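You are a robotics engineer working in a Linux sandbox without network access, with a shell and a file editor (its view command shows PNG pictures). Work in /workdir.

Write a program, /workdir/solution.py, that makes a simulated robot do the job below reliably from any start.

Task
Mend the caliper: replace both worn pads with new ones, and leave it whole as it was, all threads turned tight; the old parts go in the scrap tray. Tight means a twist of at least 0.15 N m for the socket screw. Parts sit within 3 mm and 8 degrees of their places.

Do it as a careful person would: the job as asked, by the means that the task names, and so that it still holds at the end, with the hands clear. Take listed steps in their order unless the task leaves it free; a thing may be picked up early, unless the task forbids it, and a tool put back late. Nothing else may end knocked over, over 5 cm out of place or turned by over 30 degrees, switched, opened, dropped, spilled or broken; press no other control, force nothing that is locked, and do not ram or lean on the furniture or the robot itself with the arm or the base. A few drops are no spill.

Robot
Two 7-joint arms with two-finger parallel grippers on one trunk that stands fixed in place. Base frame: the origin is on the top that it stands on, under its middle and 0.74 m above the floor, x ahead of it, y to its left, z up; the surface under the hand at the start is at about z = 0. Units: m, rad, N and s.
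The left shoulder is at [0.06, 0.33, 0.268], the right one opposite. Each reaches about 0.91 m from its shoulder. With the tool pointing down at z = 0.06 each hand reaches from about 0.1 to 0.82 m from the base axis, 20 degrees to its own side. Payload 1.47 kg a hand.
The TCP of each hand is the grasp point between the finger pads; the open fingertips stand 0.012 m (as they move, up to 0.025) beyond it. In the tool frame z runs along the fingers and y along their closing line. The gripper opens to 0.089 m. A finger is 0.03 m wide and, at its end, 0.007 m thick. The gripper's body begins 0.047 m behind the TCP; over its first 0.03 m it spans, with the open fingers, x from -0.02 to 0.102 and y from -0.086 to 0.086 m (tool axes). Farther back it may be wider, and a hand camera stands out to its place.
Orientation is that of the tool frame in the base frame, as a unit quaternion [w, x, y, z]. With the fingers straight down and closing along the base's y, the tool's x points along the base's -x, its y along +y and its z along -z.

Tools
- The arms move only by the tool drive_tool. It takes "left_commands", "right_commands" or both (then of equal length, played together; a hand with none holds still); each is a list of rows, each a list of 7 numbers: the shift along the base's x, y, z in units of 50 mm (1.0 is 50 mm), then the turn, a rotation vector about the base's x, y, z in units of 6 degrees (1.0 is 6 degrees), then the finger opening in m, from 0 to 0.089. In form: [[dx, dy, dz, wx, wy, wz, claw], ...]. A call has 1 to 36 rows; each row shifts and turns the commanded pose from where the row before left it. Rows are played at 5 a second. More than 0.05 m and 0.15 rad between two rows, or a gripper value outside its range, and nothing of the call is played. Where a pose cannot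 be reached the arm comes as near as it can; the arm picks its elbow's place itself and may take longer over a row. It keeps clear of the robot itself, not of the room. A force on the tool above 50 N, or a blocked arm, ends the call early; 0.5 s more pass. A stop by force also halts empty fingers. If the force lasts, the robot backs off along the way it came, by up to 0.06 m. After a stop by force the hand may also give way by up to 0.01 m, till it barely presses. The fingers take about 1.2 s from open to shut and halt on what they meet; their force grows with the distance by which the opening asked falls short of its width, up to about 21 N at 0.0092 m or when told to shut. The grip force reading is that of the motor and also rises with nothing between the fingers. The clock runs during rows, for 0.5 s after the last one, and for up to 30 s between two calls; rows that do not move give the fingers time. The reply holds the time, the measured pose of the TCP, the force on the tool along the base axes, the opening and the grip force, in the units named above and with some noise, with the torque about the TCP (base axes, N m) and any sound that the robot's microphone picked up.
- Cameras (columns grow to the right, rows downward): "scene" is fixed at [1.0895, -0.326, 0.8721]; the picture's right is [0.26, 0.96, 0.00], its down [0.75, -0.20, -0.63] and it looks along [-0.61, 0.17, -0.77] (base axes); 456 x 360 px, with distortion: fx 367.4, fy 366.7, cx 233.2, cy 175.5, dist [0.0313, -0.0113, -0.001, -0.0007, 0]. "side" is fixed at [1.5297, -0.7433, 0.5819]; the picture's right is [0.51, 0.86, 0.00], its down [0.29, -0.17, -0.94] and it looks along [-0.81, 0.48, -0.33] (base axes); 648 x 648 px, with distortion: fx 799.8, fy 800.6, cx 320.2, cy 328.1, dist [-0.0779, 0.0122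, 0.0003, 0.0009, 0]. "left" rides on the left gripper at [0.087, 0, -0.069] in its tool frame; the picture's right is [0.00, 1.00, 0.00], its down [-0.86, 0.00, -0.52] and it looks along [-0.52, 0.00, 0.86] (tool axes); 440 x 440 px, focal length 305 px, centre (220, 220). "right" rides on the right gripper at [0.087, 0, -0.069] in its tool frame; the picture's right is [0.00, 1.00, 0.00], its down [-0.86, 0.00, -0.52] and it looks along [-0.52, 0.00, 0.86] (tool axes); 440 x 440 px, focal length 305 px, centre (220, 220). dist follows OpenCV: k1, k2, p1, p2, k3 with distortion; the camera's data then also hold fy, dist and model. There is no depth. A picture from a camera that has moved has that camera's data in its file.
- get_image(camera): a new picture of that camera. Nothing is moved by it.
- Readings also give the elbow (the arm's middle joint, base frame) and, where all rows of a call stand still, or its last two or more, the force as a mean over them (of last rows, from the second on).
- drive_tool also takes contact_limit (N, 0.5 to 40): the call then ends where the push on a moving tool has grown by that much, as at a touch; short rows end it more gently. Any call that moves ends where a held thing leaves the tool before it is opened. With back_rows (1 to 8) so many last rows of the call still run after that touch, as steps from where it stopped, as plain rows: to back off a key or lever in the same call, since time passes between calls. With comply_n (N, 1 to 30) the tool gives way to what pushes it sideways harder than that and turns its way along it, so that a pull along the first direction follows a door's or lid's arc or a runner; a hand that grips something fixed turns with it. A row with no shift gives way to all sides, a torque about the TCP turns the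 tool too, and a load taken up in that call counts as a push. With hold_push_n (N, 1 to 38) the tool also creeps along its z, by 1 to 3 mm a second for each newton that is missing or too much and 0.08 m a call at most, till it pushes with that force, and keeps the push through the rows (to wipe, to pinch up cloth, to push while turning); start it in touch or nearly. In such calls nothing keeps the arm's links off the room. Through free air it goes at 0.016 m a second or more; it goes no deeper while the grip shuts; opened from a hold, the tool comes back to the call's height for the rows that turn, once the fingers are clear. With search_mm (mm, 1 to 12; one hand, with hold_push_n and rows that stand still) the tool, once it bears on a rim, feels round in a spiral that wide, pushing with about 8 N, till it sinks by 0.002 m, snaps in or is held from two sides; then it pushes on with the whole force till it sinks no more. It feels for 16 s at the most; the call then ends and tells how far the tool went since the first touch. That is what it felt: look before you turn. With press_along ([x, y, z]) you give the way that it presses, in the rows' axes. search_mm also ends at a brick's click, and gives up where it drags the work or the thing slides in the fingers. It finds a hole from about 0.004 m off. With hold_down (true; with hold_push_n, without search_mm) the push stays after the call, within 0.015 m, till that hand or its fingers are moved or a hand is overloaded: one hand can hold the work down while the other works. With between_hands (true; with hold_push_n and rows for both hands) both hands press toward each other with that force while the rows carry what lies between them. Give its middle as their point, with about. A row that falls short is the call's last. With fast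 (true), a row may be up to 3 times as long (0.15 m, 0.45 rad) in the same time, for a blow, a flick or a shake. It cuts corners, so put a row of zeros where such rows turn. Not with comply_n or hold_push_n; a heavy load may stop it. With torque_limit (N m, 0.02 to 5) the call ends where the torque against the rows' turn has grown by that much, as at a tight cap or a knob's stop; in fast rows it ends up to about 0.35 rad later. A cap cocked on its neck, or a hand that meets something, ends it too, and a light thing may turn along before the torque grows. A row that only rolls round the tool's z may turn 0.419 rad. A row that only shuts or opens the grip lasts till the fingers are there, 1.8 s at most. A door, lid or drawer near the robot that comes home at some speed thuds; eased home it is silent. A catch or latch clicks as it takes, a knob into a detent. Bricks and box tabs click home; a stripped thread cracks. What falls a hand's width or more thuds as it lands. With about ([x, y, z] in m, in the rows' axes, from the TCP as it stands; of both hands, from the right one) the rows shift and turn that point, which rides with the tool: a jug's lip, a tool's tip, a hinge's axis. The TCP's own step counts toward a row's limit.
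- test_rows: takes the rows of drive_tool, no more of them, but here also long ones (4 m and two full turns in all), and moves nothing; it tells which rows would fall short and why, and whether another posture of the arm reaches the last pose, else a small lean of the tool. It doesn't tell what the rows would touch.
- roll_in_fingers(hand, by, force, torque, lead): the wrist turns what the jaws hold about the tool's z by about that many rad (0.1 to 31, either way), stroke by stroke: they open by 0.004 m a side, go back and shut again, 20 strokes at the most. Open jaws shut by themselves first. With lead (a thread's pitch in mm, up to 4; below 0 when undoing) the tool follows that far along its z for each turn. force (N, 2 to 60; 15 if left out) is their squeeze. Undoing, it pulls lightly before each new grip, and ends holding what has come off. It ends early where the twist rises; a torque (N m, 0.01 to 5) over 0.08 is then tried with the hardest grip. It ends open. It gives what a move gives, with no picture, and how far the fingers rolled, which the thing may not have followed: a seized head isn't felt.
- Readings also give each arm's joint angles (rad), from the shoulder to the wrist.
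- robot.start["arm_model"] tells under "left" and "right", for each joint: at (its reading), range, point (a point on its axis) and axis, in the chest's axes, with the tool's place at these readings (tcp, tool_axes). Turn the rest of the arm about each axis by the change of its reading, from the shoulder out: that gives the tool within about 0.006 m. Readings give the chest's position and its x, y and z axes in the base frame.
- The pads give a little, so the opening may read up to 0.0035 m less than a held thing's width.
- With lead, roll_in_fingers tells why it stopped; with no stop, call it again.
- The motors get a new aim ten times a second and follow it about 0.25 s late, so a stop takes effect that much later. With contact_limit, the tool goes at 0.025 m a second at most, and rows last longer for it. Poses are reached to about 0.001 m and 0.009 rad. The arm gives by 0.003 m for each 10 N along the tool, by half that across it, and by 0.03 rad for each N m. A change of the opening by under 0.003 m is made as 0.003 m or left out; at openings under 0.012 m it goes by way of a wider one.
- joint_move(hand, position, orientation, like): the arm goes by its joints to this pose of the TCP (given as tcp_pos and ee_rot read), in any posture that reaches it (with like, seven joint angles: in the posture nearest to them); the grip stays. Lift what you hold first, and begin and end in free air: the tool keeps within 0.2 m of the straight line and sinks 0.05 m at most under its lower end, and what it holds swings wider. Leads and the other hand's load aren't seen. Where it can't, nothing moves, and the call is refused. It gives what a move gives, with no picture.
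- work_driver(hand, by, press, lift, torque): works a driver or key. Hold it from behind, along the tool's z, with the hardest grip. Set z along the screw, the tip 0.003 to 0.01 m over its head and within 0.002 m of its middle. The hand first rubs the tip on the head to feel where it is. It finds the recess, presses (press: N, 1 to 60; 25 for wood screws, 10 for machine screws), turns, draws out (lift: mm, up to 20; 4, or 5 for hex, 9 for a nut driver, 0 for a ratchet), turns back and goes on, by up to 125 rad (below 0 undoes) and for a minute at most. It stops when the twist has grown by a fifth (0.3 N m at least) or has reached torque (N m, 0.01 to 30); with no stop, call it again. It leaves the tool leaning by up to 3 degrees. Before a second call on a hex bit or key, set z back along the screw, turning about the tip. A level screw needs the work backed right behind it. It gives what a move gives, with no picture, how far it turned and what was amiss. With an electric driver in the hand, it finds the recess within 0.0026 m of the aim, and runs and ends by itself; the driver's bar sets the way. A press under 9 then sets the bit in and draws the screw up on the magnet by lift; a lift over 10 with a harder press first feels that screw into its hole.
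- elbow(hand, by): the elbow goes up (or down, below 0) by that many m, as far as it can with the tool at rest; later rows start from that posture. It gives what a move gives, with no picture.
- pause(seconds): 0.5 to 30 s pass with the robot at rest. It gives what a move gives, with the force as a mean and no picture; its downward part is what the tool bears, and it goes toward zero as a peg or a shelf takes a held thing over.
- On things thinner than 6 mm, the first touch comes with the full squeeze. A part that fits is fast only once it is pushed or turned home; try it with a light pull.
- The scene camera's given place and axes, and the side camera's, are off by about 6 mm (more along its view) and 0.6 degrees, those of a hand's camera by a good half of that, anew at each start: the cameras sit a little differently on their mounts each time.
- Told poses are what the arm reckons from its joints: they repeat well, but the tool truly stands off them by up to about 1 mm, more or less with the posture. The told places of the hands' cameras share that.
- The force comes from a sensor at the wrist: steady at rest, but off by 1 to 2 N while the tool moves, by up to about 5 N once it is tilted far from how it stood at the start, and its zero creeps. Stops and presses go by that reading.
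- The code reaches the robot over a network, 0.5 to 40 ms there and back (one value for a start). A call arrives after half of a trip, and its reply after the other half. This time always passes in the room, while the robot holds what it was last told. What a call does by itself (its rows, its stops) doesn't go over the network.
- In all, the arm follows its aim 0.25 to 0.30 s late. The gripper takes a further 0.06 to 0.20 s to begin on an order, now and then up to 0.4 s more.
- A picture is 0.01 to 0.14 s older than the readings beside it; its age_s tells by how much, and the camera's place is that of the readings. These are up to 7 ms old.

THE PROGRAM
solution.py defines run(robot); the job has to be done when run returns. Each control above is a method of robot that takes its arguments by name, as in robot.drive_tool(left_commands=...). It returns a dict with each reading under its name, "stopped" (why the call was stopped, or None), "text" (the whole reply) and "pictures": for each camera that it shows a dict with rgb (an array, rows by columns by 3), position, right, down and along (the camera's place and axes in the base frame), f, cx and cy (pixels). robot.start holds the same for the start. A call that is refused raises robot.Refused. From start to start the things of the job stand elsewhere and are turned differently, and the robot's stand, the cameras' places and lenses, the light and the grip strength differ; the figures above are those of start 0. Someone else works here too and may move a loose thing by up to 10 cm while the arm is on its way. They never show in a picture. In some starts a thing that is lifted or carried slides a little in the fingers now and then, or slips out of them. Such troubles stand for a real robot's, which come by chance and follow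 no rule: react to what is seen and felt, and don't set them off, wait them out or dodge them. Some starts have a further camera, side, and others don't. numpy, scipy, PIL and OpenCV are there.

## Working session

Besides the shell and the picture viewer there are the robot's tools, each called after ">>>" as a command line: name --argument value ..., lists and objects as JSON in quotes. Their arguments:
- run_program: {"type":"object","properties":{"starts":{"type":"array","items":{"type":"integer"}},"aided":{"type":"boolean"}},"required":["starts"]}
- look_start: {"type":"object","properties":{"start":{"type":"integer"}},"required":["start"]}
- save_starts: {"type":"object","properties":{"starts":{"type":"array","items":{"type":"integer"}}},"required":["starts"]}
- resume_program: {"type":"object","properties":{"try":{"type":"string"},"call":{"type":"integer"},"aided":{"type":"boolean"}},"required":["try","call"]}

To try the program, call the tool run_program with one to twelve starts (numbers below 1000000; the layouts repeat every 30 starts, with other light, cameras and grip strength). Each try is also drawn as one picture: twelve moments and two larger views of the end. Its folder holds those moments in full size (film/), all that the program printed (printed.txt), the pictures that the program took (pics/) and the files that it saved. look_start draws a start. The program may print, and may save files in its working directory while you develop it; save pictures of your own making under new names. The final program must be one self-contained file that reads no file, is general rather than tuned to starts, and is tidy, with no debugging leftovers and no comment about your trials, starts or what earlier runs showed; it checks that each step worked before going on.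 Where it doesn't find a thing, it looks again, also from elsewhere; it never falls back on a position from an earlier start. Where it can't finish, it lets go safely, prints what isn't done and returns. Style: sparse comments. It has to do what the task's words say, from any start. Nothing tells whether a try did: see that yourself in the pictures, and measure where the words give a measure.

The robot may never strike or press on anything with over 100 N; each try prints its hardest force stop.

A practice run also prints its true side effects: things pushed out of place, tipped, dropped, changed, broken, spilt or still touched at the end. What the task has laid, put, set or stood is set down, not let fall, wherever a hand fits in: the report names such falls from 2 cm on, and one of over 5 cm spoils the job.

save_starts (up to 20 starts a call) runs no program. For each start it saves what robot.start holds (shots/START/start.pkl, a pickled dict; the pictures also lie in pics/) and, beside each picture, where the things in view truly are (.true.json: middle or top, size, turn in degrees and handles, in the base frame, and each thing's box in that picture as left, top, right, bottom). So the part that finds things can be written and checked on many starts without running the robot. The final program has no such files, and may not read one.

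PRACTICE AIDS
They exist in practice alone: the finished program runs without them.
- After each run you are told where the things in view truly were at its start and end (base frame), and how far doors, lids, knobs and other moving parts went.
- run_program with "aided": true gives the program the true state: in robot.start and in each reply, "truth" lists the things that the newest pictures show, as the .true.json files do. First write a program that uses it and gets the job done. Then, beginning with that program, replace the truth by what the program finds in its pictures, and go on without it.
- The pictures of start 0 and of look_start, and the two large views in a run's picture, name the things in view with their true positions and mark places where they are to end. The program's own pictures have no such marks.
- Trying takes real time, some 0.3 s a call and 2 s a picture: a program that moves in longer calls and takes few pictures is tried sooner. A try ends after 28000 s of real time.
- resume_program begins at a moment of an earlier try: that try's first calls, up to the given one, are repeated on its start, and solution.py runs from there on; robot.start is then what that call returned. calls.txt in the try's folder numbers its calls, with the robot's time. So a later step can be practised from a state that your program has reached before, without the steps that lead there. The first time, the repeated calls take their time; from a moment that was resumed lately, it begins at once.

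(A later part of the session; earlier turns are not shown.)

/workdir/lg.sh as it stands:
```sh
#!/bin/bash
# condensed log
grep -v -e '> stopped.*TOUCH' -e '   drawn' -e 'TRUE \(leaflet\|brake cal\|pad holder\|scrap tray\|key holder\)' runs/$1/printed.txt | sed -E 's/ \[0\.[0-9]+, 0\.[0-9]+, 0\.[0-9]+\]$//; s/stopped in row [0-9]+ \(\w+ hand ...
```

>>> run_program --starts '[125,122,123,149]' --aided true

```text
start 125: the program ran to its end; ended at 1769 s after 898 calls; force stops 0; side effects: cal key is still touched; picture: runs/032_start125/film.png
truly, at the start (base frame, m): new brake pad middle [0.722, -0.304, 0.04], turned 147.0 degrees; pad spring middle [0.583, -0.124, 0.099], turned 135.0 degrees; new brake pad middle [0.695, -0.345, 0.04], turned 147.0 degrees; pad spring middle [0.549, -0.158, 0.099], turned 135.0 degrees; retaining bar middle [0.566, -0.141, 0.119], turned 135.0 degrees; socket screw middle [0.607, -0.1, 0.114], turned 135.0 degrees; socket screw middle [0.525, -0.182, 0.114], turned 135.0 degrees; worn pad middle [0.582, -0.125, 0.072], turned 135.0 degrees; worn pad middle [0.55, -0.157, 0.072], turned -45.0 degrees; scrap tray top [0.25, 0.083, 0.004], turned 106.0 degrees; brake caliper middle [0.566, -0.141, 0.072], turned 135.0 degrees; leaflet middle [0.387, -0.485, 0.133], turned 146.0 degrees; scrap tray middle [0.25, 0.083, 0.015], turned 106.0 degrees
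truly, at the end (base frame, m): new brake pad middle [0.722, -0.304, 0.04], turned 147.0 degrees; pad spring middle [0.582, -0.125, 0.099], turned 135.0 degrees; new brake pad middle [0.696, -0.346, 0.039], turned 147.0 degrees; pad spring middle [0.549, -0.158, 0.099], turned 135.0 degrees; retaining bar middle [0.566, -0.141, 0.119], turned 135.0 degrees; socket screw middle [0.607, -0.101, 0.122], turned 75.0 degrees; socket screw middle [0.525, -0.183, 0.122], turned -128.0 degrees; worn pad middle [0.581, -0.126, 0.072], turned 135.0 degrees; worn pad middle [0.55, -0.158, 0.072], turned -45.0 degrees; scrap tray top [0.25, 0.083, 0.004], turned 106.0 degrees; hex key middle [0.724, -0.494, 0.199], turned 49.0 degrees; key holder middle [0.723, -0.495, 0.018], turned 139.0 degrees; pad holder middle [0.71, -0.323, 0.013], turned 147.0 degrees; leaflet middle [0.387, -0.485, 0.133], turned 146.0 degrees; brake caliper middle [0.566, -0.142, 0.072], turned 135.0 degrees
, 0.3), (0.05, 0.0), (0.05, 0.0), (0.05, 0.0), (0.05, 0.0), (0.05, 0.0), (0.05, 0.0), (0.05, 0.0)]
[862 1717s] spot key [(0.0, 0.0), (0.57, 0.42), (0.12, 0.22), (0.05, 0.0), (0.05, 0.0), (0.05, 0.0), (0.05, 0.0), (0.05, 0.0), (0.05, 0.0), (0.05, 0.0)]
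[868 1728s] spot key [(0.0, 0.0), (0.86, 0.32), (0.05, 0.0), (0.05, 0.0), (0.05, 0.0), (0.05, 0.0), (0.05, 0.0), (0.05, 0.0), (0.05, 0.0)]
[874 1736s] spot key [(0.0, 0.0), (0.91, 0.37), (0.05, 0.0), (0.05, 0.0), (0.05, 0.0), (0.05, 0.0), (0.05, 0.0), (0.05, 0.0), (0.05, 0.0)]
[874 1736s] hunt key 0.9067 0.3704 None [ 0.3652 -0.1434  0.0069] [[-0.7, -0.72, 0.0], [0.05, -0.05, 1.0], [-0.72, 0.69, 0.07]]
[880 1744s] spot key [(0.0, 0.0), (0.55, 0.2), (0.05, 0.0), (0.05, 0.0), (0.05, 0.0), (0.05, 0.0), (0.05, 0.0), (0.05, 0.0), (0.05, 0.0)]
[880 1744s] take key 0.07 [-0.   -0.83 -0.56] [ 0.7499 -0.5176  0.0081]
[883 1750s] locate key 0.5617 [ -0.9  -2.    0.6   1.3   3.6 -20.4]
[885 1751s] locate key 0.5676 [ -1.9  -0.   -0.1  -3.8   3.3 -12.5]
[888 1756s] gripped 0.0704 [-0.1  0.2  0.1 -0.1  1.3 -2.3] [-0.68  0.4   0.84]
[891 1759s]      TRUE hex key [0.339, -0.118, 0.138] -132.0 [0.07, 0.018, 0.095]
[891 1759s] gauge wide 0 0.4717 0.6271 [ -5.9   5.5   3.9 -15.  -13.9  -1.3]
[891 1759s] gauge key 0.6271 [ -8.   -0.1   3.9  -1.1 -20.4  -1.4] 0.0704
[891 1759s] SLID
[894 1765s]      TRUE hex key [0.724, -0.494, 0.133] 49.0 [0.07, 0.018, 0.095]
[894 1765s] gauge wide -76 0.5726 0.6598 [-61.3  52.7  51.8 836.2 978.8  -2.3]
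[894 1765s] gauge key 0.6598 [   80.9     0.3    51.8     6.5 -1287.4    -0.1] 0.0704
[894 1765s] SLID
[894 1765s] set_down there is no room to set the key down as it is held
[895 1767s] TROUBLE there is no room to set the key down
[895 1767s] TROUBLE there is no room to set the key down
[895 1767s] TROUBLE there is no room to set the key down
Traceback (most recent call last):
  File "solution.py", line 1826, in dev_run
    trace('=====', k, name); _LAST['step'] = k; job.attempt(step); save_state(job, k + 1)
                                                ~~~~~~~~~~~^^^^^^
  File "solution.py", line 1735, in attempt
    self.recover()
    ~~~~~~~~~~~~^^
  File "solution.py", line 1449, in recover
    self.bring_home(part)
    ~~~~~~~~~~~~~~~^^^^^^
  File "solution.py", line 1347, in bring_home
    raise Trouble(f'there is no room to set the {part.name} down')
<run_path>.Trouble: there is no room to set the key down

[896 1767s]      TRUE hex key [0.724, -0.494, 0.199] 49.0 [0.07, 0.018, 0.095]

start 122: the program ran to its end; ended at 852 s after 472 calls; force stops 0; side effects: none; picture: runs/032_start122/film.png
truly, at the start (base frame, m): new brake pad middle [0.408, 0.648, 0.04], turned -164.0 degrees; pad spring middle [0.266, 0.441, 0.099], turned -135.0 degrees; new brake pad middle [0.421, 0.601, 0.04], turned -164.0 degrees; pad spring middle [0.3, 0.407, 0.099], turned -135.0 degrees; retaining bar middle [0.283, 0.424, 0.119], turned -135.0 degrees; socket screw middle [0.242, 0.465, 0.114], turned -135.0 degrees; socket screw middle [0.324, 0.383, 0.114], turned -135.0 degrees; worn pad middle [0.267, 0.44, 0.072], turned -135.0 degrees; worn pad middle [0.299, 0.408, 0.072], turned 45.0 degrees; scrap tray top [0.152, 0.072, 0.004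], turned -144.0 degrees; leaflet middle [0.529, 0.097, 0.133], turned -141.0 degrees; scrap tray middle [0.152, 0.072, 0.015], turned -144.0 degrees
truly, at the end (base frame, m): new brake pad middle [0.296, 0.41, 0.072], turned 45.0 degrees; pad spring middle [0.266, 0.44, 0.099], turned -135.0 degrees; new brake pad middle [0.269, 0.437, 0.072], turned -135.0 degrees; pad spring middle [0.3, 0.407, 0.099], turned -135.0 degrees; retaining bar middle [0.283, 0.424, 0.119], turned -135.0 degrees; socket screw middle [0.242, 0.465, 0.114], turned -175.0 degrees; socket screw middle [0.324, 0.383, 0.114], turned -56.0 degrees; worn pad middle [0.175, 0.09, 0.009], turned 127.0 degrees; worn pad middle [0.122, 0.05, 0.009], turned -53.0 degrees; scrap tray top [0.152, 0.072, 0.004], turned -144.0 degrees; hex key middle [0.514, 0.487, 0.054], turned -37.0 degrees; key holder middle [0.492, 0.459, 0.018], turned -127.0 degrees; pad holder middle [0.414, 0.626, 0.013], turned -164.0 degrees; brake caliper middle [0.283, 0.424, 0.072], turned -135.0 degrees; leaflet middle [0.529, 0.097, 0.133], turned -141.0 degrees
[432 762s] stroke [-0.8265  0.4072  3.6818] [-1.5  0.8  3.9] [0.29 0.21 0.01] [-0.642 -1.923] None
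[433 763s]   drawn [ 0.2407 -0.6779  7.8805] [ 0.4 -0.9  0.1]
[434 766s]   settle [-0.3463  0.7419 -1.0978]
[435 767s]   poised [-0.3408  0.5457 -0.602 ] [ 0.4 -1.1  0.3] [0.19 0.04 0.  ]
[436 771s] stroke [-0.5193  0.597   3.18  ] [-1.4 -0.8  4.1] [0.22 0.21 0.01] [-0.637 -1.948] None
[437 772s]   drawn [-0.4163  0.5942  7.28  ] [ 0.6 -1.3  0.4]
[438 776s]   poised [-0.4535  0.1598  0.7996] [ 0.4 -1.3  0.4] [0.21 0.05 0.  ]
[439 780s] stroke [-0.7776  0.3943  1.3805] [-1.5 -2.6  6.3] [0.06 0.21 0.  ] [-0.627 -1.965] None
[440 781s]   drawn [-0.8744  0.0911  4.4805] [ 0.5 -1.1  0.2]
[441 784s]   poised [-0.2528  0.1348 -0.3001] [ 0.3 -1.   0.3] [ 0.17  0.04 -0.01]
[443 794s] stroke [-0.2722  0.4898  0.5805] [-0.8 -1.1  4.2] [0.2  0.14 0.01] [-0.62  -1.976] None
[444 795s]   drawn [-0.7246 -0.0179  4.7814] [ 0.3 -1.   0.1]
[445 798s]   poised [0.0331 0.3416 0.6997] [ 0.4 -1.3  0. ] [0.22 0.04 0.  ]
[447 808s] stroke [-0.5736  0.3423 -0.3188] [-2.1 -0.5  4.8] [0.28 0.27 0.01] [-0.613 -1.976] None
[448 809s]   drawn [ 0.5574 -0.4178  3.8794] [ 0.3 -1.4 -0.2]
[449 812s]   poised [ 0.5585 -0.2621  0.8986] [ 0.5 -1.5 -0.1] [0.25 0.06 0.  ]
[450 817s]   <drive_tool> stopped in row 20 (left hand): the torque grew by the amount asked; th
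[450 817s] stroke [ 0.1108 -0.0101 -0.3206] [-0.8 -0.9  1.4] [0.27 0.22 0.  ] [-0.024  0.578] stopped in row 20 (left hand): the torque grew by the amount asked; th
[451 818s] tighten 0.05 -0.0004
[452 819s] tighten 0.31 -0.0008
[453 821s] tighten 0.41 -0.0008
[454 822s] eased [ 0.18  0.08 -0.02]
[458 829s]      TRUE socket screw [0.242, 0.465, 0.114] -175.0 [0.013, 0.013, 0.028]
[458 829s]      TRUE hex key [0.265, 0.442, 0.199] -115.0 [0.07, 0.018, 0.095]
[458 829s] gauge key 0.6267 [-0.7 -0.7  0.7 -4.1 11.7  1.9] 0.018
[460 833s] felt -0.0006 [ 0.31 -1.53  2.79]
[462 837s] felt 0.0003 [ 0.4  -1.19  0.33]
[463 839s] STATE 15
[463 839s] ===== 15 put the key back
[466 842s]      TRUE hex key [0.513, 0.486, 0.102] -37.0 [0.07, 0.018, 0.095]
[466 842s] gauge key 0.6575 [-0.4 -0.5  0.1 -1.9  8.9  3.2] 0.018
[466 842s] locate holder 0.8421 [ 0.5  0.4  0.3  0.  -0.1  4.2]
[468 848s]   <drive_tool> stopped in row 23 (left hand): TOUCH
[468 848s] lowered key -0.0 stopped in row 23 (left hand): TOUCHuc [ 0.4 -1.4  1. ] [-0.1  0.1 -0.  -2.   1.2 -1.4]
[469 848s] locate holder 0.8283 [-0.2 -0.2  0.   1.2  1.1 -2.7]
[471 851s] STATE 16
ALL DONE

start 123: the program ran to its end; ended at 1210 s after 701 calls; force stops 0; side effects: none; picture: runs/032_start123/film.png
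truly, at the start (base frame, m): new brake pad middle [0.747, -0.333, 0.04], turned 145.0 degrees; pad spring middle [0.583, -0.124, 0.099], turned 135.0 degrees; new brake pad middle [0.719, -0.373, 0.04], turned 145.0 degrees; pad spring middle [0.549, -0.158, 0.099], turned 135.0 degrees; retaining bar middle [0.566, -0.141, 0.119], turned 135.0 degrees; socket screw middle [0.607, -0.1, 0.114], turned 135.0 degrees; socket screw middle [0.525, -0.182, 0.114], turned 135.0 degrees; worn pad middle [0.582, -0.125, 0.072], turned 135.0 degrees; worn pad middle [0.55, -0.157, 0.072], turned -45.0 degrees; scrap tray top [0.273, -0.058, 0.004], turned 137.0 degrees; leaflet middle [0.377, -0.489, 0.133], turned 143.0 degrees; scrap tray middle [0.273, -0.058, 0.015], turned 137.0 degrees; brake caliper middle [0.566, -0.141, 0.072], turned 135.0 degrees; hex key middle [0.704, -0.503, 0.054], turned -133.0 degrees; key holder middle [0.678, -0.479, 0.018], turned 137.0 degrees
truly, at the end (base frame, m): new brake pad middle [0.579, -0.128, 0.072], turned 135.0 degrees; pad spring middle [0.582, -0.124, 0.099], turned 135.0 degrees; new brake pad middle [0.552, -0.155, 0.072], turned -45.0 degrees; pad spring middle [0.549, -0.158, 0.099], turned 135.0 degrees; retaining bar middle [0.566, -0.141, 0.119], turned 135.0 degrees; socket screw middle [0.607, -0.1, 0.114], turned -114.0 degrees; socket screw middle [0.525, -0.182, 0.114], turned -164.0 degrees; worn pad middle [0.246, -0.032, 0.009], turned -133.0 degrees; worn pad middle [0.294, -0.077, 0.009], turned 48.0 degrees; scrap tray top [0.273, -0.058, 0.004], turned 137.0 degrees; hex key middle [0.697, -0.499, 0.054], turned -133.0 degrees; key holder middle [0.672, -0.475, 0.018], turned 137.0 degrees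; pad holder middle [0.733, -0.352, 0.013], turned 145.0 degrees; leaflet middle [0.377, -0.489, 0.133], turned 143.0 degrees; brake caliper middle [0.566, -0.141, 0.072], turned 135.0 degrees
1139s] felt 0.0004 [0.21 0.4  2.88]
[665 1143s] felt 0.0031 [0.31 0.34 2.39]
[666 1144s] BINDS True [ 0.9  0.  -0.6] [0.01 0.14 0.01] -0.0017
[667 1145s]   drawn [3.6566 5.3355 7.0055] [ 0.8  0.6 -0.3]
[668 1146s]   poised [-0.4226 -0.0765  0.55  ] [ 0.8  0.9 -0.3] [-0.09  0.11  0.01]
[669 1150s] stroke [0.1287 1.1428 5.7048] [-0.6  2.6  3.4] [0.05 0.22 0.01] [-0.07   2.618] None
[670 1151s]   drawn [ 0.183  -0.3532  5.3048] [0.5 1.7 0.2]
[671 1155s]   poised [-0.5225  0.024  -1.45  ] [ 1.3  0.8 -0.8] [-0.08  0.17  0.01]
[672 1159s] stroke [0.1282 0.8423 4.5048] [-0.3  1.2  3.5] [0.01 0.29 0.01] [-0.019  2.616] None
[673 1160s] BINDS True [ 0.7  0.7 -0.7] [-0.09  0.1   0.01] -0.0015
[674 1160s]   drawn [ 0.2585 -0.2264  7.2054] [ 1.   0.8 -0.6]
[675 1164s]   poised [-0.1228 -0.577   0.75  ] [ 1.1  0.8 -0.8] [-0.11  0.16  0.01]
[676 1169s]   <drive_tool> stopped in row 24 (right hand): the torque grew by the amount asked; t
[676 1169s] stroke [0.5798 0.9115 3.7048] [0.3 1.1 0.9] [0.   0.14 0.  ] [ 0.068 -0.038] stopped in row 24 (right hand): the torque grew by the amount asked; t
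[677 1171s] tighten 0.03 0.0037
[678 1172s] tighten 0.32 0.0036
[679 1174s] tighten 0.41 0.0036
[680 1175s] eased [-0.04  0.24  0.08]
[681 1176s]   <drive_tool> stopped in row 4 (right hand): TOUCH
[681 1176s] BINDS False [-0.5  0.6  1. ] [-0.09  0.27  0.1 ] -0.0229
[686 1184s]      TRUE socket screw [0.607, -0.1, 0.114] -114.0 [0.013, 0.013, 0.028]
[686 1184s]      TRUE socket screw [0.525, -0.182, 0.114] -164.0 [0.013, 0.013, 0.028]
[686 1184s]      TRUE hex key [0.548, -0.159, 0.194] 48.0 [0.07, 0.018, 0.095]
[686 1184s] gauge key 0.6712 [-1.2 -0.2 -2.5 -1.2 10.4  0.4] 0.0181
[686 1184s] SLID
[688 1188s] felt 0.0018 [-0.36  0.2   3.62]
[690 1192s] felt 0.0003 [0.34 0.41 1.42]
[691 1194s] BINDS True [ 0.8  0.6 -0.7] [-0.08  0.12  0.02] -0.0017
[692 1194s] STATE 15
[692 1194s] ===== 15 put the key back
[695 1200s]      TRUE hex key [0.698, -0.498, 0.097] -133.0 [0.07, 0.018, 0.095]
[695 1200s] gauge key 0.8095 [-0.7 -0.1 -3.5  1.6  8.9 -2.7] 0.0181
[695 1200s] SLID
[695 1200s] locate holder 0.8131 [ 0.2 -0.1  0.2  1.1 -1.3 -3.8]
[697 1206s]   <drive_tool> stopped in row 23 (right hand): TOUCH
[697 1206s] lowered key 0.0011 stopped in row 23 (right hand): TOUCHu [1.1 0.5 0.7] [-0.1 -0.1  1.1  3.2  2.2  2.2]
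[698 1206s]      TRUE hex key [0.697, -0.499, 0.054] -133.0 [0.07, 0.018, 0.095]
[698 1206s] locate holder 0.8298 [ 0.1 -0.2  0.2  0.3 -0.1  0.7]
[700 1209s] STATE 16
ALL DONE

start 149: the program ran to its end; ended at 2536 s after 1371 calls; force stops 0; side effects: none; picture: runs/032_start149/film.png
truly, at the start (base frame, m): new brake pad middle [0.7, -0.548, 0.04], turned 53.0 degrees; pad spring middle [0.724, -0.2, 0.099], turned 90.0 degrees; new brake pad middle [0.661, -0.519, 0.04], turned 53.0 degrees; pad spring middle [0.676, -0.2, 0.099], turned 90.0 degrees; retaining bar middle [0.7, -0.2, 0.119], turned 90.0 degrees; socket screw middle [0.758, -0.2, 0.114], turned 90.0 degrees; socket screw middle [0.642, -0.2, 0.114], turned 90.0 degrees; worn pad middle [0.722, -0.2, 0.072], turned 90.0 degrees; worn pad middle [0.678, -0.2, 0.072], turned -90.0 degrees; scrap tray top [0.675, 0.083, 0.004], turned 96.0 degrees; leaflet middle [0.424, -0.192, 0.133], turned 86.0 degrees; hex key middle [0.471, -0.54, 0.054], turned 177.0 degrees; key holder middle [0.472, -0.506, 0.018], turned 87.0 degrees; brake caliper middle [0.7, -0.2, 0.072], turned 90.0 degrees; pad holder middle [0.682, -0.534, 0.013], turned 53.0 degrees
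truly, at the end (base frame, m): new brake pad middle [0.719, -0.199, 0.072], turned 90.0 degrees; pad spring middle [0.723, -0.2, 0.099], turned 90.0 degrees; new brake pad middle [0.68, -0.199, 0.072], turned -90.0 degrees; pad spring middle [0.676, -0.2, 0.099], turned 90.0 degrees; retaining bar middle [0.7, -0.2, 0.119], turned 90.0 degrees; socket screw middle [0.758, -0.2, 0.114], turned -33.0 degrees; socket screw middle [0.64, -0.194, 0.123], turned -113.0 degrees; worn pad middle [0.671, 0.118, 0.009], turned -174.0 degrees; worn pad middle [0.678, 0.052, 0.009], turned 6.0 degrees; scrap tray top [0.675, 0.083, 0.004], turned 96.0 degrees; brake caliper middle [0.7, -0.2, 0.072], turned 90.0 degrees; leaflet middle [0.424, -0.192, 0.133], turned 86.0 degrees; pad holder middle [0.681, -0.534, 0.013], turned 53.0 degrees; key holder middle [0.461, -0.491, 0.018], turned 78.0 degrees; hex key middle [0.324, -0.551, 0.048], turned 172.0 degrees
0.08), (0.14, 0.09), (0.16, 0.08), (0.16, 0.08), (0.16, 0.08), (0.16, 0.08), (0.16, 0.08), (0.16, 0.08), (0.16, 0.08), (0.14, 0.08), (0.16, 0.08), (0.16, 0.08), (0.16, 0.08), (0.16, 0.08)]
[1340 2495s] spot key [(0.0, 0.0), (1.12, 0.5), (0.39, 0.41), (0.17, 0.09), (0.17, 0.09), (0.17, 0.09), (0.17, 0.09), (0.18, 0.11), (0.17, 0.09), (0.17, 0.09), (0.19, 0.12), (0.17, 0.09), (0.17, 0.09), (0.17, 0.09), (0.17, 0.09), (0.17, 0.09), (0.17, 0.09), (0.17, 0.09), (0.2, 0.13), (0.17, 0.09), (0.17, 0.09), (0.17, 0.09), (0.17, 0.09)]
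[1346 2506s] spot key [(0.0, 0.0), (0.85, 0.31), (0.49, 0.52), (0.17, 0.1), (0.17, 0.1), (0.17, 0.1), (0.17, 0.1), (0.13, 0.06), (0.17, 0.1), (0.17, 0.1), (0.24, 0.16), (0.17, 0.1), (0.17, 0.1), (0.17, 0.1), (0.17, 0.1), (0.17, 0.1), (0.17, 0.1), (0.17, 0.1), (0.21, 0.13), (0.17, 0.1), (0.17, 0.1), (0.17, 0.1), (0.17, 0.1)]
[1346 2506s] hunt key 0.8462 0.3148 None [ 0.3179 -0.5865  0.0069] [[-0.99, 0.16, 0.0], [-0.01, -0.07, 1.0], [0.16, 0.99, 0.07]]
[1353 2515s] spot key [(0.0, 0.0), (0.48, 0.33), (0.05, 0.0), (0.05, 0.0), (0.05, 0.0), (0.05, 0.0), (0.05, 0.0), (0.05, 0.0), (0.05, 0.0), (0.05, 0.0), (0.05, 0.0), (0.05, 0.0), (0.05, 0.0), (0.05, 0.0), (0.05, 0.0), (0.05, 0.0), (0.05, 0.0), (0.05, 0.0), (0.05, 0.0), (0.05, 0.0), (0.05, 0.0), (0.05, 0.0)]
[1360 2526s] spot key [(0.0, 0.0), (0.31, 0.22), (0.27, 0.18), (0.27, 0.18), (0.27, 0.18), (0.27, 0.18), (0.18, 0.11), (0.27, 0.18), (0.27, 0.18), (0.11, 0.04), (0.27, 0.18), (0.27, 0.18), (0.27, 0.18), (0.27, 0.18), (0.27, 0.18), (0.27, 0.18), (0.27, 0.18), (0.12, 0.05), (0.27, 0.18), (0.27, 0.18), (0.27, 0.18), (0.27, 0.18)]
[1366 2535s] spot key [(0.0, 0.0), (0.23, 0.14), (0.23, 0.14), (0.23, 0.14), (0.23, 0.14), (0.12, 0.06), (0.23, 0.14), (0.23, 0.14), (0.24, 0.16), (0.23, 0.14), (0.23, 0.14), (0.23, 0.14), (0.23, 0.14), (0.23, 0.14), (0.23, 0.14), (0.23, 0.14), (0.21, 0.13), (0.23, 0.14), (0.23, 0.14), (0.23, 0.14), (0.23, 0.14)]
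[1366 2535s] TROUBLE the key is lost
Traceback (most recent call last):
  File "solution.py", line 1826, in dev_run
    trace('=====', k, name); _LAST['step'] = k; job.attempt(step); save_state(job, k + 1)
                                                ~~~~~~~~~~~^^^^^^
  File "solution.py", line 1735, in attempt
    self.recover()
    ~~~~~~~~~~~~^^
  File "solution.py", line 1438, in recover
    self.hunt(part)
    ~~~~~~~~~^^^^^^
  File "solution.py", line 1429, in hunt
    raise Trouble(f'the {part.name} is lost')
<run_path>.Trouble: the key is lost
```

```bash
cd /workdir; ./lg.sh 032_start125 150 | grep -v -e settle -e poised -e 'BINDS True' -e 'spot key' -e 'TRUE \(new\|pad\|worn\|ret\)' | head -190
```

```text
[7 8s] leaflet 1 0.7384 [ 0.379 -0.485] 147.0
[17 19s] find tray 1 0.7473 [0.2329 0.0877 0. ] [0.91, 0.91] [0.2508 0.083 ] -74.1275
[19 23s] find holder 1 0.8287 [ 0.7252 -0.4972 0. ] [0.93, 0.35] [ 0.7272 -0.4928] 141.0124
[21 26s] find rack 1 0.693 [ 0.7122 -0.3182 0. ] [0.92, 0.61] [ 0.7101 -0.3228] 146.5248
[21 26s] STATE 0
[21 26s] caliper [ 0.5662 -0.1412 0. ] 134.4611
[21 26s] leaflet [ 0.379 -0.485 0. ] 147.0
[21 26s] bar [ 0.5662 -0.1412 0.109 ] 134.4611
[21 26s] tray [0.2508 0.083 0.0004] -74.1275
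[21 26s] holder [ 0.7272 -0.4928 0.0002] 141.0124
[21 26s] rack [ 0.7101 -0.3228 -0.0005] 146.5248
[21 26s] key [ 0.7544 -0.5148 0.0062] -128.9876
[21 26s] new pad 1 [ 0.7271 -0.297 0.0053] 146.5248
[21 26s] worn pad 1 [ 0.5835 -0.1242 0.038 ] 134.4611
[21 26s] spring 1 [ 0.5834 -0.1243 0.09 ] 134.4611
[21 26s] new pad 2 [ 0.6999 -0.3382 0.0053] 146.5248
[21 26s] worn pad 2 [ 0.5488 -0.1582 0.038 ] -45.5389
[21 26s] spring 2 [ 0.549 -0.1581 0.09 ] 134.4611
[21 26s] ===== 0 undo screw 1
[21 26s] take key 0.018 [-0.34 0. -0.94] [ 0.7544 -0.5148 0.0062]
[24 33s] locate holder 0.7548 [-1. 0.2 0.4 1.6 6.1 6.5]
[24 33s] inspect key 0.7903 [-0.2 0.2 0.2 0.2 5.3 -3.2]
[26 34s] locate holder 0.8289 [ 1.2 -0.5 0.9 0.2 -0.3 -1.9]
[26 34s] inspect key 0.8929 [ 0.6 -0.2 0.3 -2.5 -6.2 2.8]
[29 39s] gripped 0.018 [-0.7 -0.2 -0.5 1.4 -3.1 -3.4] [0.22 0.55 0.37]
[34 48s] TRUE hex key [0.585, -0.122, 0.197] 83.0
[34 48s] gauge key 0.8451 [-0.3 0.7 -0.3 -3.7 3.6 -3.8] 0.018
[36 52s] felt 0.0016 [-0.9 -0.55 3.6 ]
[38 56s] felt 0.0004 [-0.34 -0.02 1.26]
[43 67s] stroke [-1.0546 1.1202 0.2059] [-4.1 0.3 4.9] [-0.03 0.38 -0.03] [ 0.609 -2.054] None
[46 82s] stroke [-1.0875 0.8315 0.606 ] [-3.4 1. 4.2] [ 0.02 0.33 -0.03] [ 0.602 -2.058] None
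[50 91s] TRUE socket screw [0.607, -0.1, 0.116] -107.0
[50 91s] TRUE hex key [0.585, -0.122, 0.199] 85.0
[50 91s] gauge key 0.8125 [-0. 0.4 2. -2.3 6.5 -7.7] 0.018
[50 91s] SLID
[52 95s] felt 0.0009 [-1.01 -0.11 2.92]
[54 99s] felt 0.0018 [-0.61 0.02 1.84]
[58 108s] stroke [-1.1429 0.5021 1.1031] [-2.5 1.6 3.6] [-0.01 0.24 -0.02] [ 0.586 -2.103] None
[61 124s] stroke [-1.0475 0.3928 1.2033] [-2.2 0.5 4.9] [ 0. 0.22 -0.03] [ 0.574 -2.103] None
[65 132s] TRUE socket screw [0.607, -0.1, 0.117] 16.0
[65 132s] TRUE hex key [0.586, -0.122, 0.199] 83.0
[65 132s] gauge key 0.8125 [-0.2 0. 1.5 -0.7 -0.4 0.1] 0.018
[65 132s] SLID
[67 136s] felt 0.0006 [-1.14 -0.15 3.09]
[69 140s] felt 0.0025 [-0.74 -0.05 1.99]
[74 151s] stroke [ 1.3699 -0.1226 6.7109] [-0.8 -0.2 4.8] [-0.18 0.08 -0.01] [ 0.578 -2.065] None
[78 160s] TRUE socket screw [0.607, -0.1, 0.117] 61.0
[78 160s] TRUE hex key [0.586, -0.122, 0.198] 83.0
[78 160s] gauge key 0.8308 [-0.1 0.1 0.8 0.6 1.8 0.8] 0.018
[81 166s] TRUE hex key [0.754, -0.516, 0.103] -128.0
[81 166s] gauge key 0.8125 [-0.1 -0.1 0.6 0.6 2.4 0.7] 0.018
[81 166s] locate holder 0.8182 [-1.1 0.4 -0.2 -1.1 -0.7 -0.8]
[83 171s] lowered key -0.0004 None [-1.2 1.4 3.6] [ 0.3 -0.2 -0.4 -1. 3.5 -2.8]
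[84 171s] TRUE hex key [0.753, -0.515, 0.054] -128.0
[84 171s] locate holder 0.7529 [-0.2 -0.2 -0.1 -0.8 -0.1 -5.7]
[86 175s] take key 0.018 [-0.34 0. -0.94] [ 0.754 -0.5149 0.0068]
[88 177s] TRUE hex key [0.753, -0.517, 0.054] -129.0
[88 177s] locate holder 0.715 [-0. -0. 0. 1.6 5. 1.2]
[88 177s] inspect key 0.76 [-2.7 -1.7 -0.1 13.4 4.5 -1.9]
[90 178s] locate holder 0.7895 [ 1.2 -0.5 1. 3. -1.5 -2.8]
[90 178s] inspect key 0.8108 [ 0.9 -0.1 0.3 0.4 -9.9 6.5]
[93 182s] gripped 0.018 [ 0. 0.2 -0.1 -0.3 -1.5 -2.4] [-0.04 0.53 0.28]
[98 191s] TRUE hex key [0.585, -0.123, 0.198] 83.0
[98 191s] gauge key 0.8056 [-1.6 0.8 -0.4 -2. 22.4 -2.6] 0.018
[98 191s] SLID
[100 195s] felt -0.0003 [-0.87 -0.08 2.9 ]
[102 199s] felt 0.0027 [-0.83 -0.02 1.88]
[106 209s] stroke [-0.9724 -1.8647 2.708 ] [-1.5 -1.1 -1.2] [-0.2 0.02 -0.04] [ 0.588 -2.051] None
[109 224s] stroke [0.1414 0.1618 6.8177] [-0.5 0.1 3.2] [-0.04 0.09 -0.02] [ 0.578 -2.054] None
[113 233s] TRUE socket screw [0.607, -0.1, 0.117] 85.0
[113 233s] TRUE hex key [0.586, -0.123, 0.198] 55.0
[113 233s] gauge key 0.8182 [-0.5 -0.2 0.6 -0.2 2.9 -3.7] 0.018
[115 237s] felt 0.0004 [-1.17 0.01 3.19]
[117 241s] felt 0.0026 [-0.52 -0.08 1.75]
[122 253s] stroke [-0.768 1.8652 2.8226] [-0.3 1.8 4. ] [ 0.12 0. -0.04] [ 0.606 -2.538] None
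[129 274s] stroke [-0.366 2.0508 3.0187] [-1.8 2.5 3.3] [ 0.14 0.15 -0.03] [ 0.583 -2.541] None
[134 293s] stroke [0.0246 2.0427 2.9183] [-1.2 1.6 3.9] [ 0.08 0.06 -0.03] [ 0.565 -2.548] None
[139 313s] stroke [-0.1721 2.2155 3.213 ] [-0.9 1.3 4.6] [0.01 0.14 0. ] [ 0.552 -2.553] None
[143 323s] TRUE socket screw [0.607, -0.1, 0.118] 166.0
[143 323s] TRUE hex key [0.586, -0.123, 0.198] 53.0
[143 323s] gauge key 0.7727 [-2. -0.3 0.5 2.2 28.1 -3.4] 0.018
[143 323s] SLID
[145 327s] felt 0.0 [-0.69 -0.34 2.73]
[147 330s] felt 0.0041 [-0.11 0.17 2.17]
[152 342s] stroke [-3.9042 0.3372 4.2019] [-4.2 -0.7 4.4] [-0.22 0.38 -0.02] [ 0.62 -2.484] None
[161 365s] stroke [0.9562 0.1764 9.1119] [0.1 0.5 2.4] [-0.14 0.03 0. ] [ 0.592 -2.494] None
[165 375s] TRUE socket screw [0.607, -0.1, 0.119] 0.0
[165 375s] TRUE hex key [0.586, -0.122, 0.198] 53.0
[165 375s] gauge key 0.7778 [-0.6 -0.1 0.4 -0.9 10.4 -3.3] 0.018
[168 381s] TRUE hex key [0.754, -0.517, 0.103] -129.0
[168 381s] gauge key 0.7353 [-0.2 0.3 -0.3 -0.1 6.3 -0.6] 0.018
[168 381s] locate holder 0.8132 [-1.5 0.4 -0.6 -1.5 -0.9 -0.4]
[172 389s] lowered key -0.0002 None [-0.9 1. 3.9] [ 0.6 -0.2 -0.2 1.2 1.3 -2.4]
[173 389s] TRUE hex key [0.753, -0.516, 0.054] -129.0
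[173 389s] locate holder 0.7558 [ 0.2 -0.2 -0.4 -1.5 -0.8 -5. ]
[175 392s] take key 0.018 [-0.34 0. -0.94] [ 0.7535 -0.5155 0.0072]
[177 394s] TRUE hex key [0.752, -0.514, 0.054] -129.0
[177 394s] locate holder 0.6583 [-3.6 2.7 -0.3 -4.2 3.3 5. ]
[177 394s] inspect key 0.8333 [ 0. -0.1 0.1 -3.7 1.6 -5.7]
[179 396s] locate holder 0.6755 [ 0.9 -1.1 0.3 -3.9 -0.5 2.1]
[179 396s] inspect key 0.7589 [ 0.8 -0.7 0.7 -8.8 -6.9 -0.1]
[182 400s] gripped 0.018 [-0.3 -0. 0.1 0.4 -0.1 0.6] [0.14 0.42 0.05]
[187 409s] TRUE hex key [0.585, -0.122, 0.198] 82.0
[187 409s] gauge key 0.8358 [-0.2 0.4 0.2 -3.8 3.7 -6.3] 0.018
[189 413s] felt -0.0003 [-0.95 0.18 3.07]
[191 417s] felt 0.0051 [-0.51 0.12 2.65]
[196 428s] stroke [0.5934 0.6394 9.2078] [0.2 0.9 3.6] [-0.12 0.13 0.03] [ 0.534 -2.07 ] None
[200 436s] TRUE socket screw [0.607, -0.1, 0.119] 24.0
[200 436s] TRUE hex key [0.586, -0.121, 0.198] 83.0
[200 436s] gauge key 0.8507 [ 0. 0.4 -0. -4.1 3. -4.2] 0.018
[202 440s] felt 0.0008 [-0.87 0.13 3.08]
[204 444s] felt 0.0049 [-0.52 -0.07 2.54]
[208 454s] stroke [-0.5817 -1.1376 5.8125] [-0.5 -0.7 3.9] [-0.25 0.11 0.01] [ 0.571 -2.063] None
[211 469s] stroke [-0.7734 -0.8083 4.5132] [-0.2 -0.1 3.7] [-0.16 0.12 0.01] [ 0.557 -2.065] None
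[212 470s] TROUBLE a screw could not be turned out
[215 473s] TRUE socket screw [0.607, -0.1, 0.12] -168.0
[215 473s] TRUE hex key [0.751, -0.515, 0.103] -129.0
[215 473s] gauge key 0.7639 [ 0.4 0.6 -0.1 -4.4 -0.6 -5.8] 0.018
[215 473s] locate holder 0.8023 [ 1.2 -5. 0.2 -0.2 -0.4 -16.3]
[217 477s] lowered key 0.0297 T [-0.1 0.5 0.7] [ 0. 0.2 29.7 -0.8 2.2 -2.2]
[220 480s] TRUE hex key [0.751, -0.52, 0.102] -130.0
[220 480s] gauge key 0.803 [ 0.1 0.4 0.6 -3.8 -1.1 -6.6] 0.018
[220 480s] locate holder 0.8 [ 0.4 3.5 0.1 -0.1 -0.8 6.1]
[226 489s] lowered key -0.0004 None [-1. 1.2 4.5] [ 0.2 0.3 -0.4 -1.9 -3. 2.5]
[227 489s] TRUE hex key [0.752, -0.516, 0.054] -129.0
[227 489s] locate holder 0.7326 [-0.1 -0.4 -0. -0.5 -1.2 -3.4]
[229 492s] take key 0.018 [-0.34 0. -0.94] [ 0.7522 -0.5153 0.0071]
[231 494s] TRUE hex key [0.754, -0.514, 0.054] -129.0
[231 494s] locate holder 0.699 [-0.4 0. 0.1 3.9 4.4 -1.6]
[231 494s] inspect key 0.8049 [ 1.8 3.1 0.3 -4.7 13.8 -5.4]
[233 496s] locate holder 0.7065 [ 0.5 -0.1 0.1 2.1 1.6 0.9]
[233 496s] inspect key 0.7345 [ 0. -0.5 -0.1 -6.8 0.6 0.3]
[236 500s] gripped 0.018 [-0.1 -0.5 0.4 1.6 -3.4 4.7] [0.58 0.7 0.5 ]
[241 509s] TRUE hex key [0.586, -0.12, 0.199] 83.0
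[241 509s] gauge key 0.8906 [ 2.9 0.6 0.5 -0.8 -30.7 -7.2] 0.018
[241 509s] SLID
[243 513s] felt 0.0001 [-0.67 -0.07 2.99]
[245 517s] felt 0.0056 [-0.43 0.23 2.39]
[250 528s] stroke [-2.0314 1.1395 5.2201] [-2.7 0.2 5.4] [-0.09 0.34 0.01] [ 0.555 -2.082] None
[254 544s] stroke [-1.6774 1.5875 5.6167] [-2.6 0.1 5.1] [-0.13 0.34 0.02] [ 0.548 -2.084] None
[258 552s] TRUE socket screw [0.607, -0.1, 0.121] 73.0
[258 552s] gauge key 0.875 [-0.1 0.2 0.5 1.6 -0.5 0.8] 0.018
[260 556s] felt 0.0001 [-0.81 -0.08 3.05]
[262 560s] felt 0.0063 [-0.65 0.07 2.88]
[266 570s] stroke [-1.6288 1.1727 5.922 ] [-0.9 0. 3.4] [-0.21 0.1 0.01] [ 0.564 -2.079] None
[269 585s] stroke [-1.4952 1.0607 6.3163] [-1.7 -0.6 4.5] [-0.23 0.24 0.02] [ 0.553 -2.082] None
[273 590s] TRUE socket screw [0.607, -0.1, 0.121] -47.0
[273 590s] TRUE hex key [0.585, -0.124, 0.199] -37.0
[273 590s] gauge key 0.8714 [-0.9 0.3 0.9 1.2 12.1 -2.3] 0.018
[275 594s] felt -0.0001 [-0.77 -0.04 3.32]
[277 597s] felt 0.0074 [-0.3 0.23 2.97]
[279 600s] STATE 1
[279 600s] ===== 1 undo screw 2
[282 607s] TRUE hex key [0.548, -0.159, 0.198] 78.0
[282 607s] gauge key 0.8906 [-0.3 -0.2 0.4 0.2 7.7 1.8] 0.018
[284 611s] felt 0.0001 [-0.76 -0.06 3.02]
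[286 615s] felt 0.0004 [-0.5 -0.19 1.38]
[290 624s] stroke [-0.5288 1.6276 0.3982] [-2.3 1. 4.7] [0.02 0.29 0. ] [-0.38 -2.398] None
[293 640s] stroke [-0.6379 1.5721 1.1012] [-2.3 -0.1 4.8] [-0.03 0.29 -0.01] [-0.257 -2.381] None
[297 656s] stroke [-0.9059 1.8952 1.5991] [-1.8 -0.1 5. ] [-0.09 0.15 -0.02] [-0.173 -2.365] None
[300 671s] stroke [-0.5699 1.949 1.9037] [0.3 0. 3.8] [-0.09 0.09 0.01] [-0.122 -2.356] None
[303 686s] stroke [-0.8392 1.6082 1.9 ] [-0.6 1.8 5.8] [ 0.03 0.08 -0.01] [-0.087 -2.346] None
[307 695s] TRUE socket screw [0.525, -0.182, 0.117] -112.0
[307 695s] TRUE hex key [0.549, -0.159, 0.198] 78.0
[307 695s] gauge wide 0 0.6615 0.8154 [ 0.3 -0. 1.1 -10.4 -1.6 2.4]
[307 695s] gauge key 0.8154 [ 0. -0.3 1.1 -3.8 9.8 2.4] 0.018
[309 699s] felt -0.001 [-1.01 0.09 2.65]
[311 702s] felt 0.0032 [-0.67 0.16 2.23]
[315 712s] stroke [-0.9176 1.1799 3.1053] [-1.8 0. 4.1] [-0.15 0.2 0. ] [-0.391 -2.4 ] None
[318 727s] stroke [-1.0873 1.267 3.3041] [-2.1 0.5 4.9] [-0.09 0.21 0. ] [-0.274 -2.382] None
[322 736s] TRUE socket screw [0.525, -0.182, 0.118] 128.0
[322 736s] TRUE hex key [0.549, -0.158, 0.198] 78.0
[322 736s] gauge wide 0 0.6349 0.8387 [ 0. 0.2 0.9 -8.6 2.6 -0.2]
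[322 736s] gauge key 0.8387 [ 0.2 0. 0.9 0.7 9. -0.2] 0.018
[324 740s] felt -0.0006 [-0.74 -0.27 2.99]
[326 744s] felt 0.0041 [-0.53 -0.11 2.4 ]
[329 753s] stroke [-2.4265 1.6613 4.0194] [-3.4 2.1 3. ] [-0.01 0.34 0. ] [-0.382 -2.402] None
[332 768s] stroke [-2.1111 1.1694 4.8107] [-2.1 1.2 0.3] [-0.03 0.3 0.02] [-0.264 -2.372] None
[335 783s] stroke [-2.3864 1.3467 4.0123] [-2.4 1.5 4. ] [-0.07 0.35 0.04] [-0.178 -2.363] None
[342 802s] stroke [-2.407 1.3431 3.9159] [-2.9 1.8 4. ] [0.01 0.32 0.01] [-0.126 -2.353] None
[346 811s] TRUE socket screw [0.525, -0.182, 0.119] -51.0
[346 811s] TRUE hex key [0.55, -0.158, 0.198] 78.0
[346 811s] gauge wide 0 0.6667 0.8406 [ -0.4 0.2 0.2 -16. 5.8 -1.8]
[346 811s] gauge key 0.8406 [ 0.1 0.5 0.2 2.4 16.8 -1.8] 0.018
[349 817s] TRUE hex key [0.751, -0.517, 0.102] -130.0
[349 817s] gauge wide 0 0.7183 0.8571 [-0.1 -0.8 -0.4 9. -9.2 1. ]
[349 817s] gauge key 0.8571 [ 0.7 0.4 -0.4 1.4 12.8 1.1] 0.018
[349 817s] locate holder 0.7931 [-0.8 -0.1 -0.3 -0.2 -1.8 -0.9]
[351 823s] lowered key 0.0002 T [0.4 0.6 0.8] [-0.3 0.1 0.2 1.5 6. -1.7]
[352 823s] TRUE hex key [0.75, -0.517, 0.054] -130.0
```

```bash
cd /workdir && ./lg.sh 032_start125 150 | grep -v -e settle -e poised -e 'BINDS True' -e 'spot key' -e 'TRUE \(new\|pad\|worn\|ret\)' -e stroke -e 'gauge wide' -e 'locate holder' -e inspect | awk -F'[][ ]' '$2>440' | head -90
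```

```text
[445 1044s] gripped 0.018 [ 0.4 0.2 0.2 -3. 2.1 4. ] [0.47 0.98 0.18]
[450 1053s] TRUE hex key [0.584, -0.122, 0.194] 83.0
[450 1053s] gauge key 0.8507 [ 0.1 0.4 -0.6 -2.3 0.9 -2.1] 0.018
[452 1057s] felt 0.0029 [-0.49 0.08 3.88]
[454 1061s] felt 0.0075 [-0.43 0.08 3.16]
[467 1092s] TRUE socket screw [0.607, -0.1, 0.122] 83.0
[467 1092s] TRUE hex key [0.585, -0.124, 0.198] -37.0
[467 1092s] gauge key 0.8406 [-1.1 0.5 1.5 -3.4 16. -8.5] 0.018
[467 1092s] SLID
[469 1096s] felt 0.0008 [-0.58 0.32 3.38]
[471 1100s] felt 0.008 [-0.2 0.41 3.26]
[476 1109s] TRUE hex key [0.548, -0.158, 0.198] 78.0
[476 1109s] gauge key 0.8 [ 0.2 -0.2 1. 0.9 1.3 2.1] 0.018
[478 1113s] felt -0.0005 [-0.6 0.19 2.84]
[480 1117s] felt 0.0078 [-0.47 0.17 3.07]
[483 1126s] <drive_tool> stopped in row 31 (right hand): the held thing left the tool; the comm
[483 1126s] TROUBLE the key has slipped out of the fingers
[484 1128s] <drive_tool> heard: thud
[486 1129s] TRUE socket screw [0.607, -0.101, 0.122] 75.0
[486 1129s] TRUE socket screw [0.525, -0.183, 0.122] -128.0
[486 1129s] TRUE hex key [0.579, -0.407, 0.009] 177.0
[496 1144s] hunt key 1.0805 0.4212 None [ 0.5795 -0.3328 0.0072] [[1.0, -0.06, 0.0], [0.0, 0.07, 1.0], [-0.06, -1.0, 0.07]]
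[496 1144s] take key 0.07 [-0. -0.69 -0.72] [ 0.7499 -0.5176 0.0081]
[499 1147s] locate key 0.4476 [ 0.5 -0.2 0. 0.5 0. -1.4]
[499 1147s] searched key 0.4476 [ 0.5 -0.2 0. 0.5 0. -1.4]
[502 1152s] searched key 0.6014 [ 3.2 0.6 -0. 0.3 -0. -1.4]
[505 1156s] locate key 0.4357 [-0.2 -1. 0.1 0.4 0.1 -0.8]
[505 1156s] searched key 0.4029 [ 4.1 -1.4 -0. 1. -0. 3. ]
[508 1162s] searched key 0.5507 [ 0.1 -0.1 -0. 0.1 0. -0.9]
[512 1170s] gripped 0.07 [-0. 0. -0.3 -1.6 0.9 -0. ] [0.43 1.32 0.18]
[515 1174s] TRUE hex key [0.579, -0.407, 0.099] 177.0
[515 1174s] gauge key 0.4932 [ 6.8 -0.3 -28.2 -0.6 -196. 6.5] 0.07
[515 1174s] SLID
[519 1178s] TRUE hex key [0.748, -0.516, 0.178] -131.0
[519 1178s] gauge key 0.6667 [ 77. 1.5 58.7 8.8 -1293.2 16.2] 0.07
[519 1178s] SLID
[519 1178s] set_down there is no room to set the key down as it is held
[523 1184s] TRUE hex key [0.351, -0.128, 0.113] -131.0
[523 1184s] gauge key 0.5755 [ 0. -0.1 0.3 -1.3 -5.6 0.3] 0.07
[529 1194s] lowered key -0.0035 None [0.3 0.5 0. ] [-0. 0.5 -3.5 -0.2 -0.9 2.4]
[531 1197s] TROUBLE the key had to be left to tip over
[535 1201s] TRUE hex key [0.34, -0.118, 0.048] -132.0
[545 1216s] hunt key 0.969 0.4047 None [ 0.3662 -0.141 0.0072] [[-0.67, -0.75, 0.0], [0.05, -0.05, 1.0], [-0.74, 0.66, 0.07]]
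[557 1236s] hunt key 0.8436 0.337 None [ 0.3128 -0.0936 0.0059] [[0.68, 0.74, -0.0], [-0.05, 0.05, 1.0], [0.73, -0.68, 0.07]]
[575 1267s] hunt key 0.9854 0.399 None [ 0.314 -0.0951 0.0072] [[0.67, 0.74, -0.0], [-0.05, 0.05, 1.0], [0.74, -0.67, 0.07]]
[599 1307s] hunt key 0.8317 0.2925 None [ 0.312 -0.0953 0.0065] [[0.65, 0.76, -0.0], [-0.05, 0.05, 1.0], [0.76, -0.64, 0.07]]
[611 1324s] take key 0.07 [ 0. -0.69 -0.72] [ 0.7499 -0.5176 0.0081]
[614 1330s] locate key 0.3172 [-1. 0.5 -0. 0.4 0.5 3.2]
[614 1330s] searched key 0.3379 [-0.5 1.6 -0.2 0.2 0.2 -5.1]
[617 1335s] searched key 0.3688 [-2.2 -0.9 0. -0.2 -0.3 -4.1]
[619 1338s] searched key 0.3841 [ 124.3 -112.2 -0. -1. 0.8 3136.7]
[621 1340s] searched key 0.4667 [ 123.9 -112.9 -0.1 -0.5 0.6 3127.5]
[621 1340s] TROUBLE the key is not where it was
[634 1357s] hunt key 0.9004 0.3783 None [ 0.3673 -0.1419 0.0065] [[-0.67, -0.74, -0.0], [0.05, -0.05, 1.0], [-0.74, 0.67, 0.07]]
[652 1385s] hunt key 1.0096 0.4261 None [ 0.3655 -0.1414 0.0073] [[-0.67, -0.75, 0.0], [0.05, -0.05, 1.0], [-0.74, 0.66, 0.07]]
[670 1416s] hunt key 0.8462 0.3248 None [ 0.3666 -0.1425 0.0065] [[-0.67, -0.74, -0.0], [0.05, -0.05, 1.0], [-0.74, 0.67, 0.07]]
[695 1456s] hunt key 0.9154 0.3651 None [ 0.3657 -0.1417 0.0073] [[-0.67, -0.74, 0.0], [0.05, -0.05, 1.0], [-0.74, 0.67, 0.07]]
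[701 1465s] take key 0.07 [-0. -0.69 -0.72] [ 0.7499 -0.5176 0.0081]
[704 1470s] locate key 0.528 [ -1.1 -1.3 0.7 2.3 4.2 -18.3]
[704 1470s] searched key 0.472 [ 0.4 -3. -0.3 -0.7 0.1 -31.6]
[707 1473s] searched key 0.413 [ -2.8 -5. 0. -0.1 0.1 -69.8]
[709 1476s] searched key 0.4397 [ 0.5 0.1 -0. -0.2 0. 1.8]
[711 1478s] searched key 0.5067 [-123.5 112.8 -0.1 1.2 -1. 3134.9]
[711 1478s] TROUBLE the key is not where it was
[724 1496s] hunt key 0.9251 0.3853 None [ 0.3663 -0.142 0.0076] [[-0.67, -0.74, -0.0], [0.05, -0.05, 1.0], [-0.74, 0.67, 0.07]]
[736 1515s] hunt key 0.8864 0.3626 None [ 0.3118 -0.0942 0.0064] [[0.65, 0.76, 0.0], [-0.05, 0.04, 1.0], [0.76, -0.65, 0.07]]
[754 1542s] hunt key 0.9255 0.3876 None [ 0.3128 -0.0943 0.006 ] [[0.67, 0.74, 0.0], [-0.05, 0.05, 1.0], [0.74, -0.67, 0.07]]
[778 1582s] hunt key 0.9808 0.4029 None [ 0.3136 -0.095 0.0071] [[0.67, 0.74, 0.0], [-0.05, 0.05, 1.0], [0.74, -0.67, 0.07]]
[790 1601s] take key 0.07 [-0. -0.69 -0.72] [ 0.7499 -0.5176 0.0081]
[793 1610s] locate key 0.2883 [-1.7 -0.7 -0.1 0.8 0.9 2.1]
[793 1610s] searched key 0.3742 [-0.1 1.8 -0.2 0.8 0.9 -8. ]
[796 1615s] searched key 0.2837 [ 3.6 5.1 0. -0.2 -0.3 7.5]
[798 1618s] searched key 0.404 [ 124.3 -112.5 -0.1 -1. 0.8 3135.3]
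[800 1620s] searched key 0.4467 [ 124.8 -112.5 -0.1 -0.9 1. 3136.8]
[800 1620s] TROUBLE the key is not where it was
[813 1637s] hunt key 0.9087 0.3877 None [ 0.3672 -0.1422 0.007 ] [[-0.68, -0.74, -0.0], [0.05, -0.05, 1.0], [-0.73, 0.67, 0.07]]
[831 1666s] hunt key 1.0194 0.4346 None [ 0.366 -0.1414 0.0075] [[-0.67, -0.74, 0.0], [0.05, -0.05, 1.0], [-0.74, 0.67, 0.07]]
[849 1697s] hunt key 0.8321 0.2991 None [ 0.3666 -0.1419 0.0063] [[-0.67, -0.75, -0.0], [0.05, -0.05, 1.0], [-0.74, 0.66, 0.07]]
[874 1736s] hunt key 0.9067 0.3704 None [ 0.3652 -0.1434 0.0069] [[-0.7, -0.72, 0.0], [0.05, -0.05, 1.0], [-0.72, 0.69, 0.07]]
[880 1744s] take key 0.07 [-0. -0.83 -0.56] [ 0.7499 -0.5176 0.0081]
[883 1750s] locate key 0.5617 [ -0.9 -2. 0.6 1.3 3.6 -20.4]
[885 1751s] locate key 0.5676 [ -1.9 -0. -0.1 -3.8 3.3 -12.5]
[888 1756s] gripped 0.0704 [-0.1 0.2 0.1 -0.1 1.3 -2.3] [-0.68 0.4 0.84]
[891 1759s] TRUE hex key [0.339, -0.118, 0.138] -132.0
[891 1759s] gauge key 0.6271 [ -8. -0.1 3.9 -1.1 -20.4 -1.4] 0.0704
[891 1759s] SLID
[894 1765s] TRUE hex key [0.724, -0.494, 0.133] 49.0
[894 1765s] gauge key 0.6598 [ 80.9 0.3 51.8 6.5 -1287.4 -0.1] 0.0704
[894 1765s] SLID
[894 1765s] set_down there is no room to set the key down as it is held
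```

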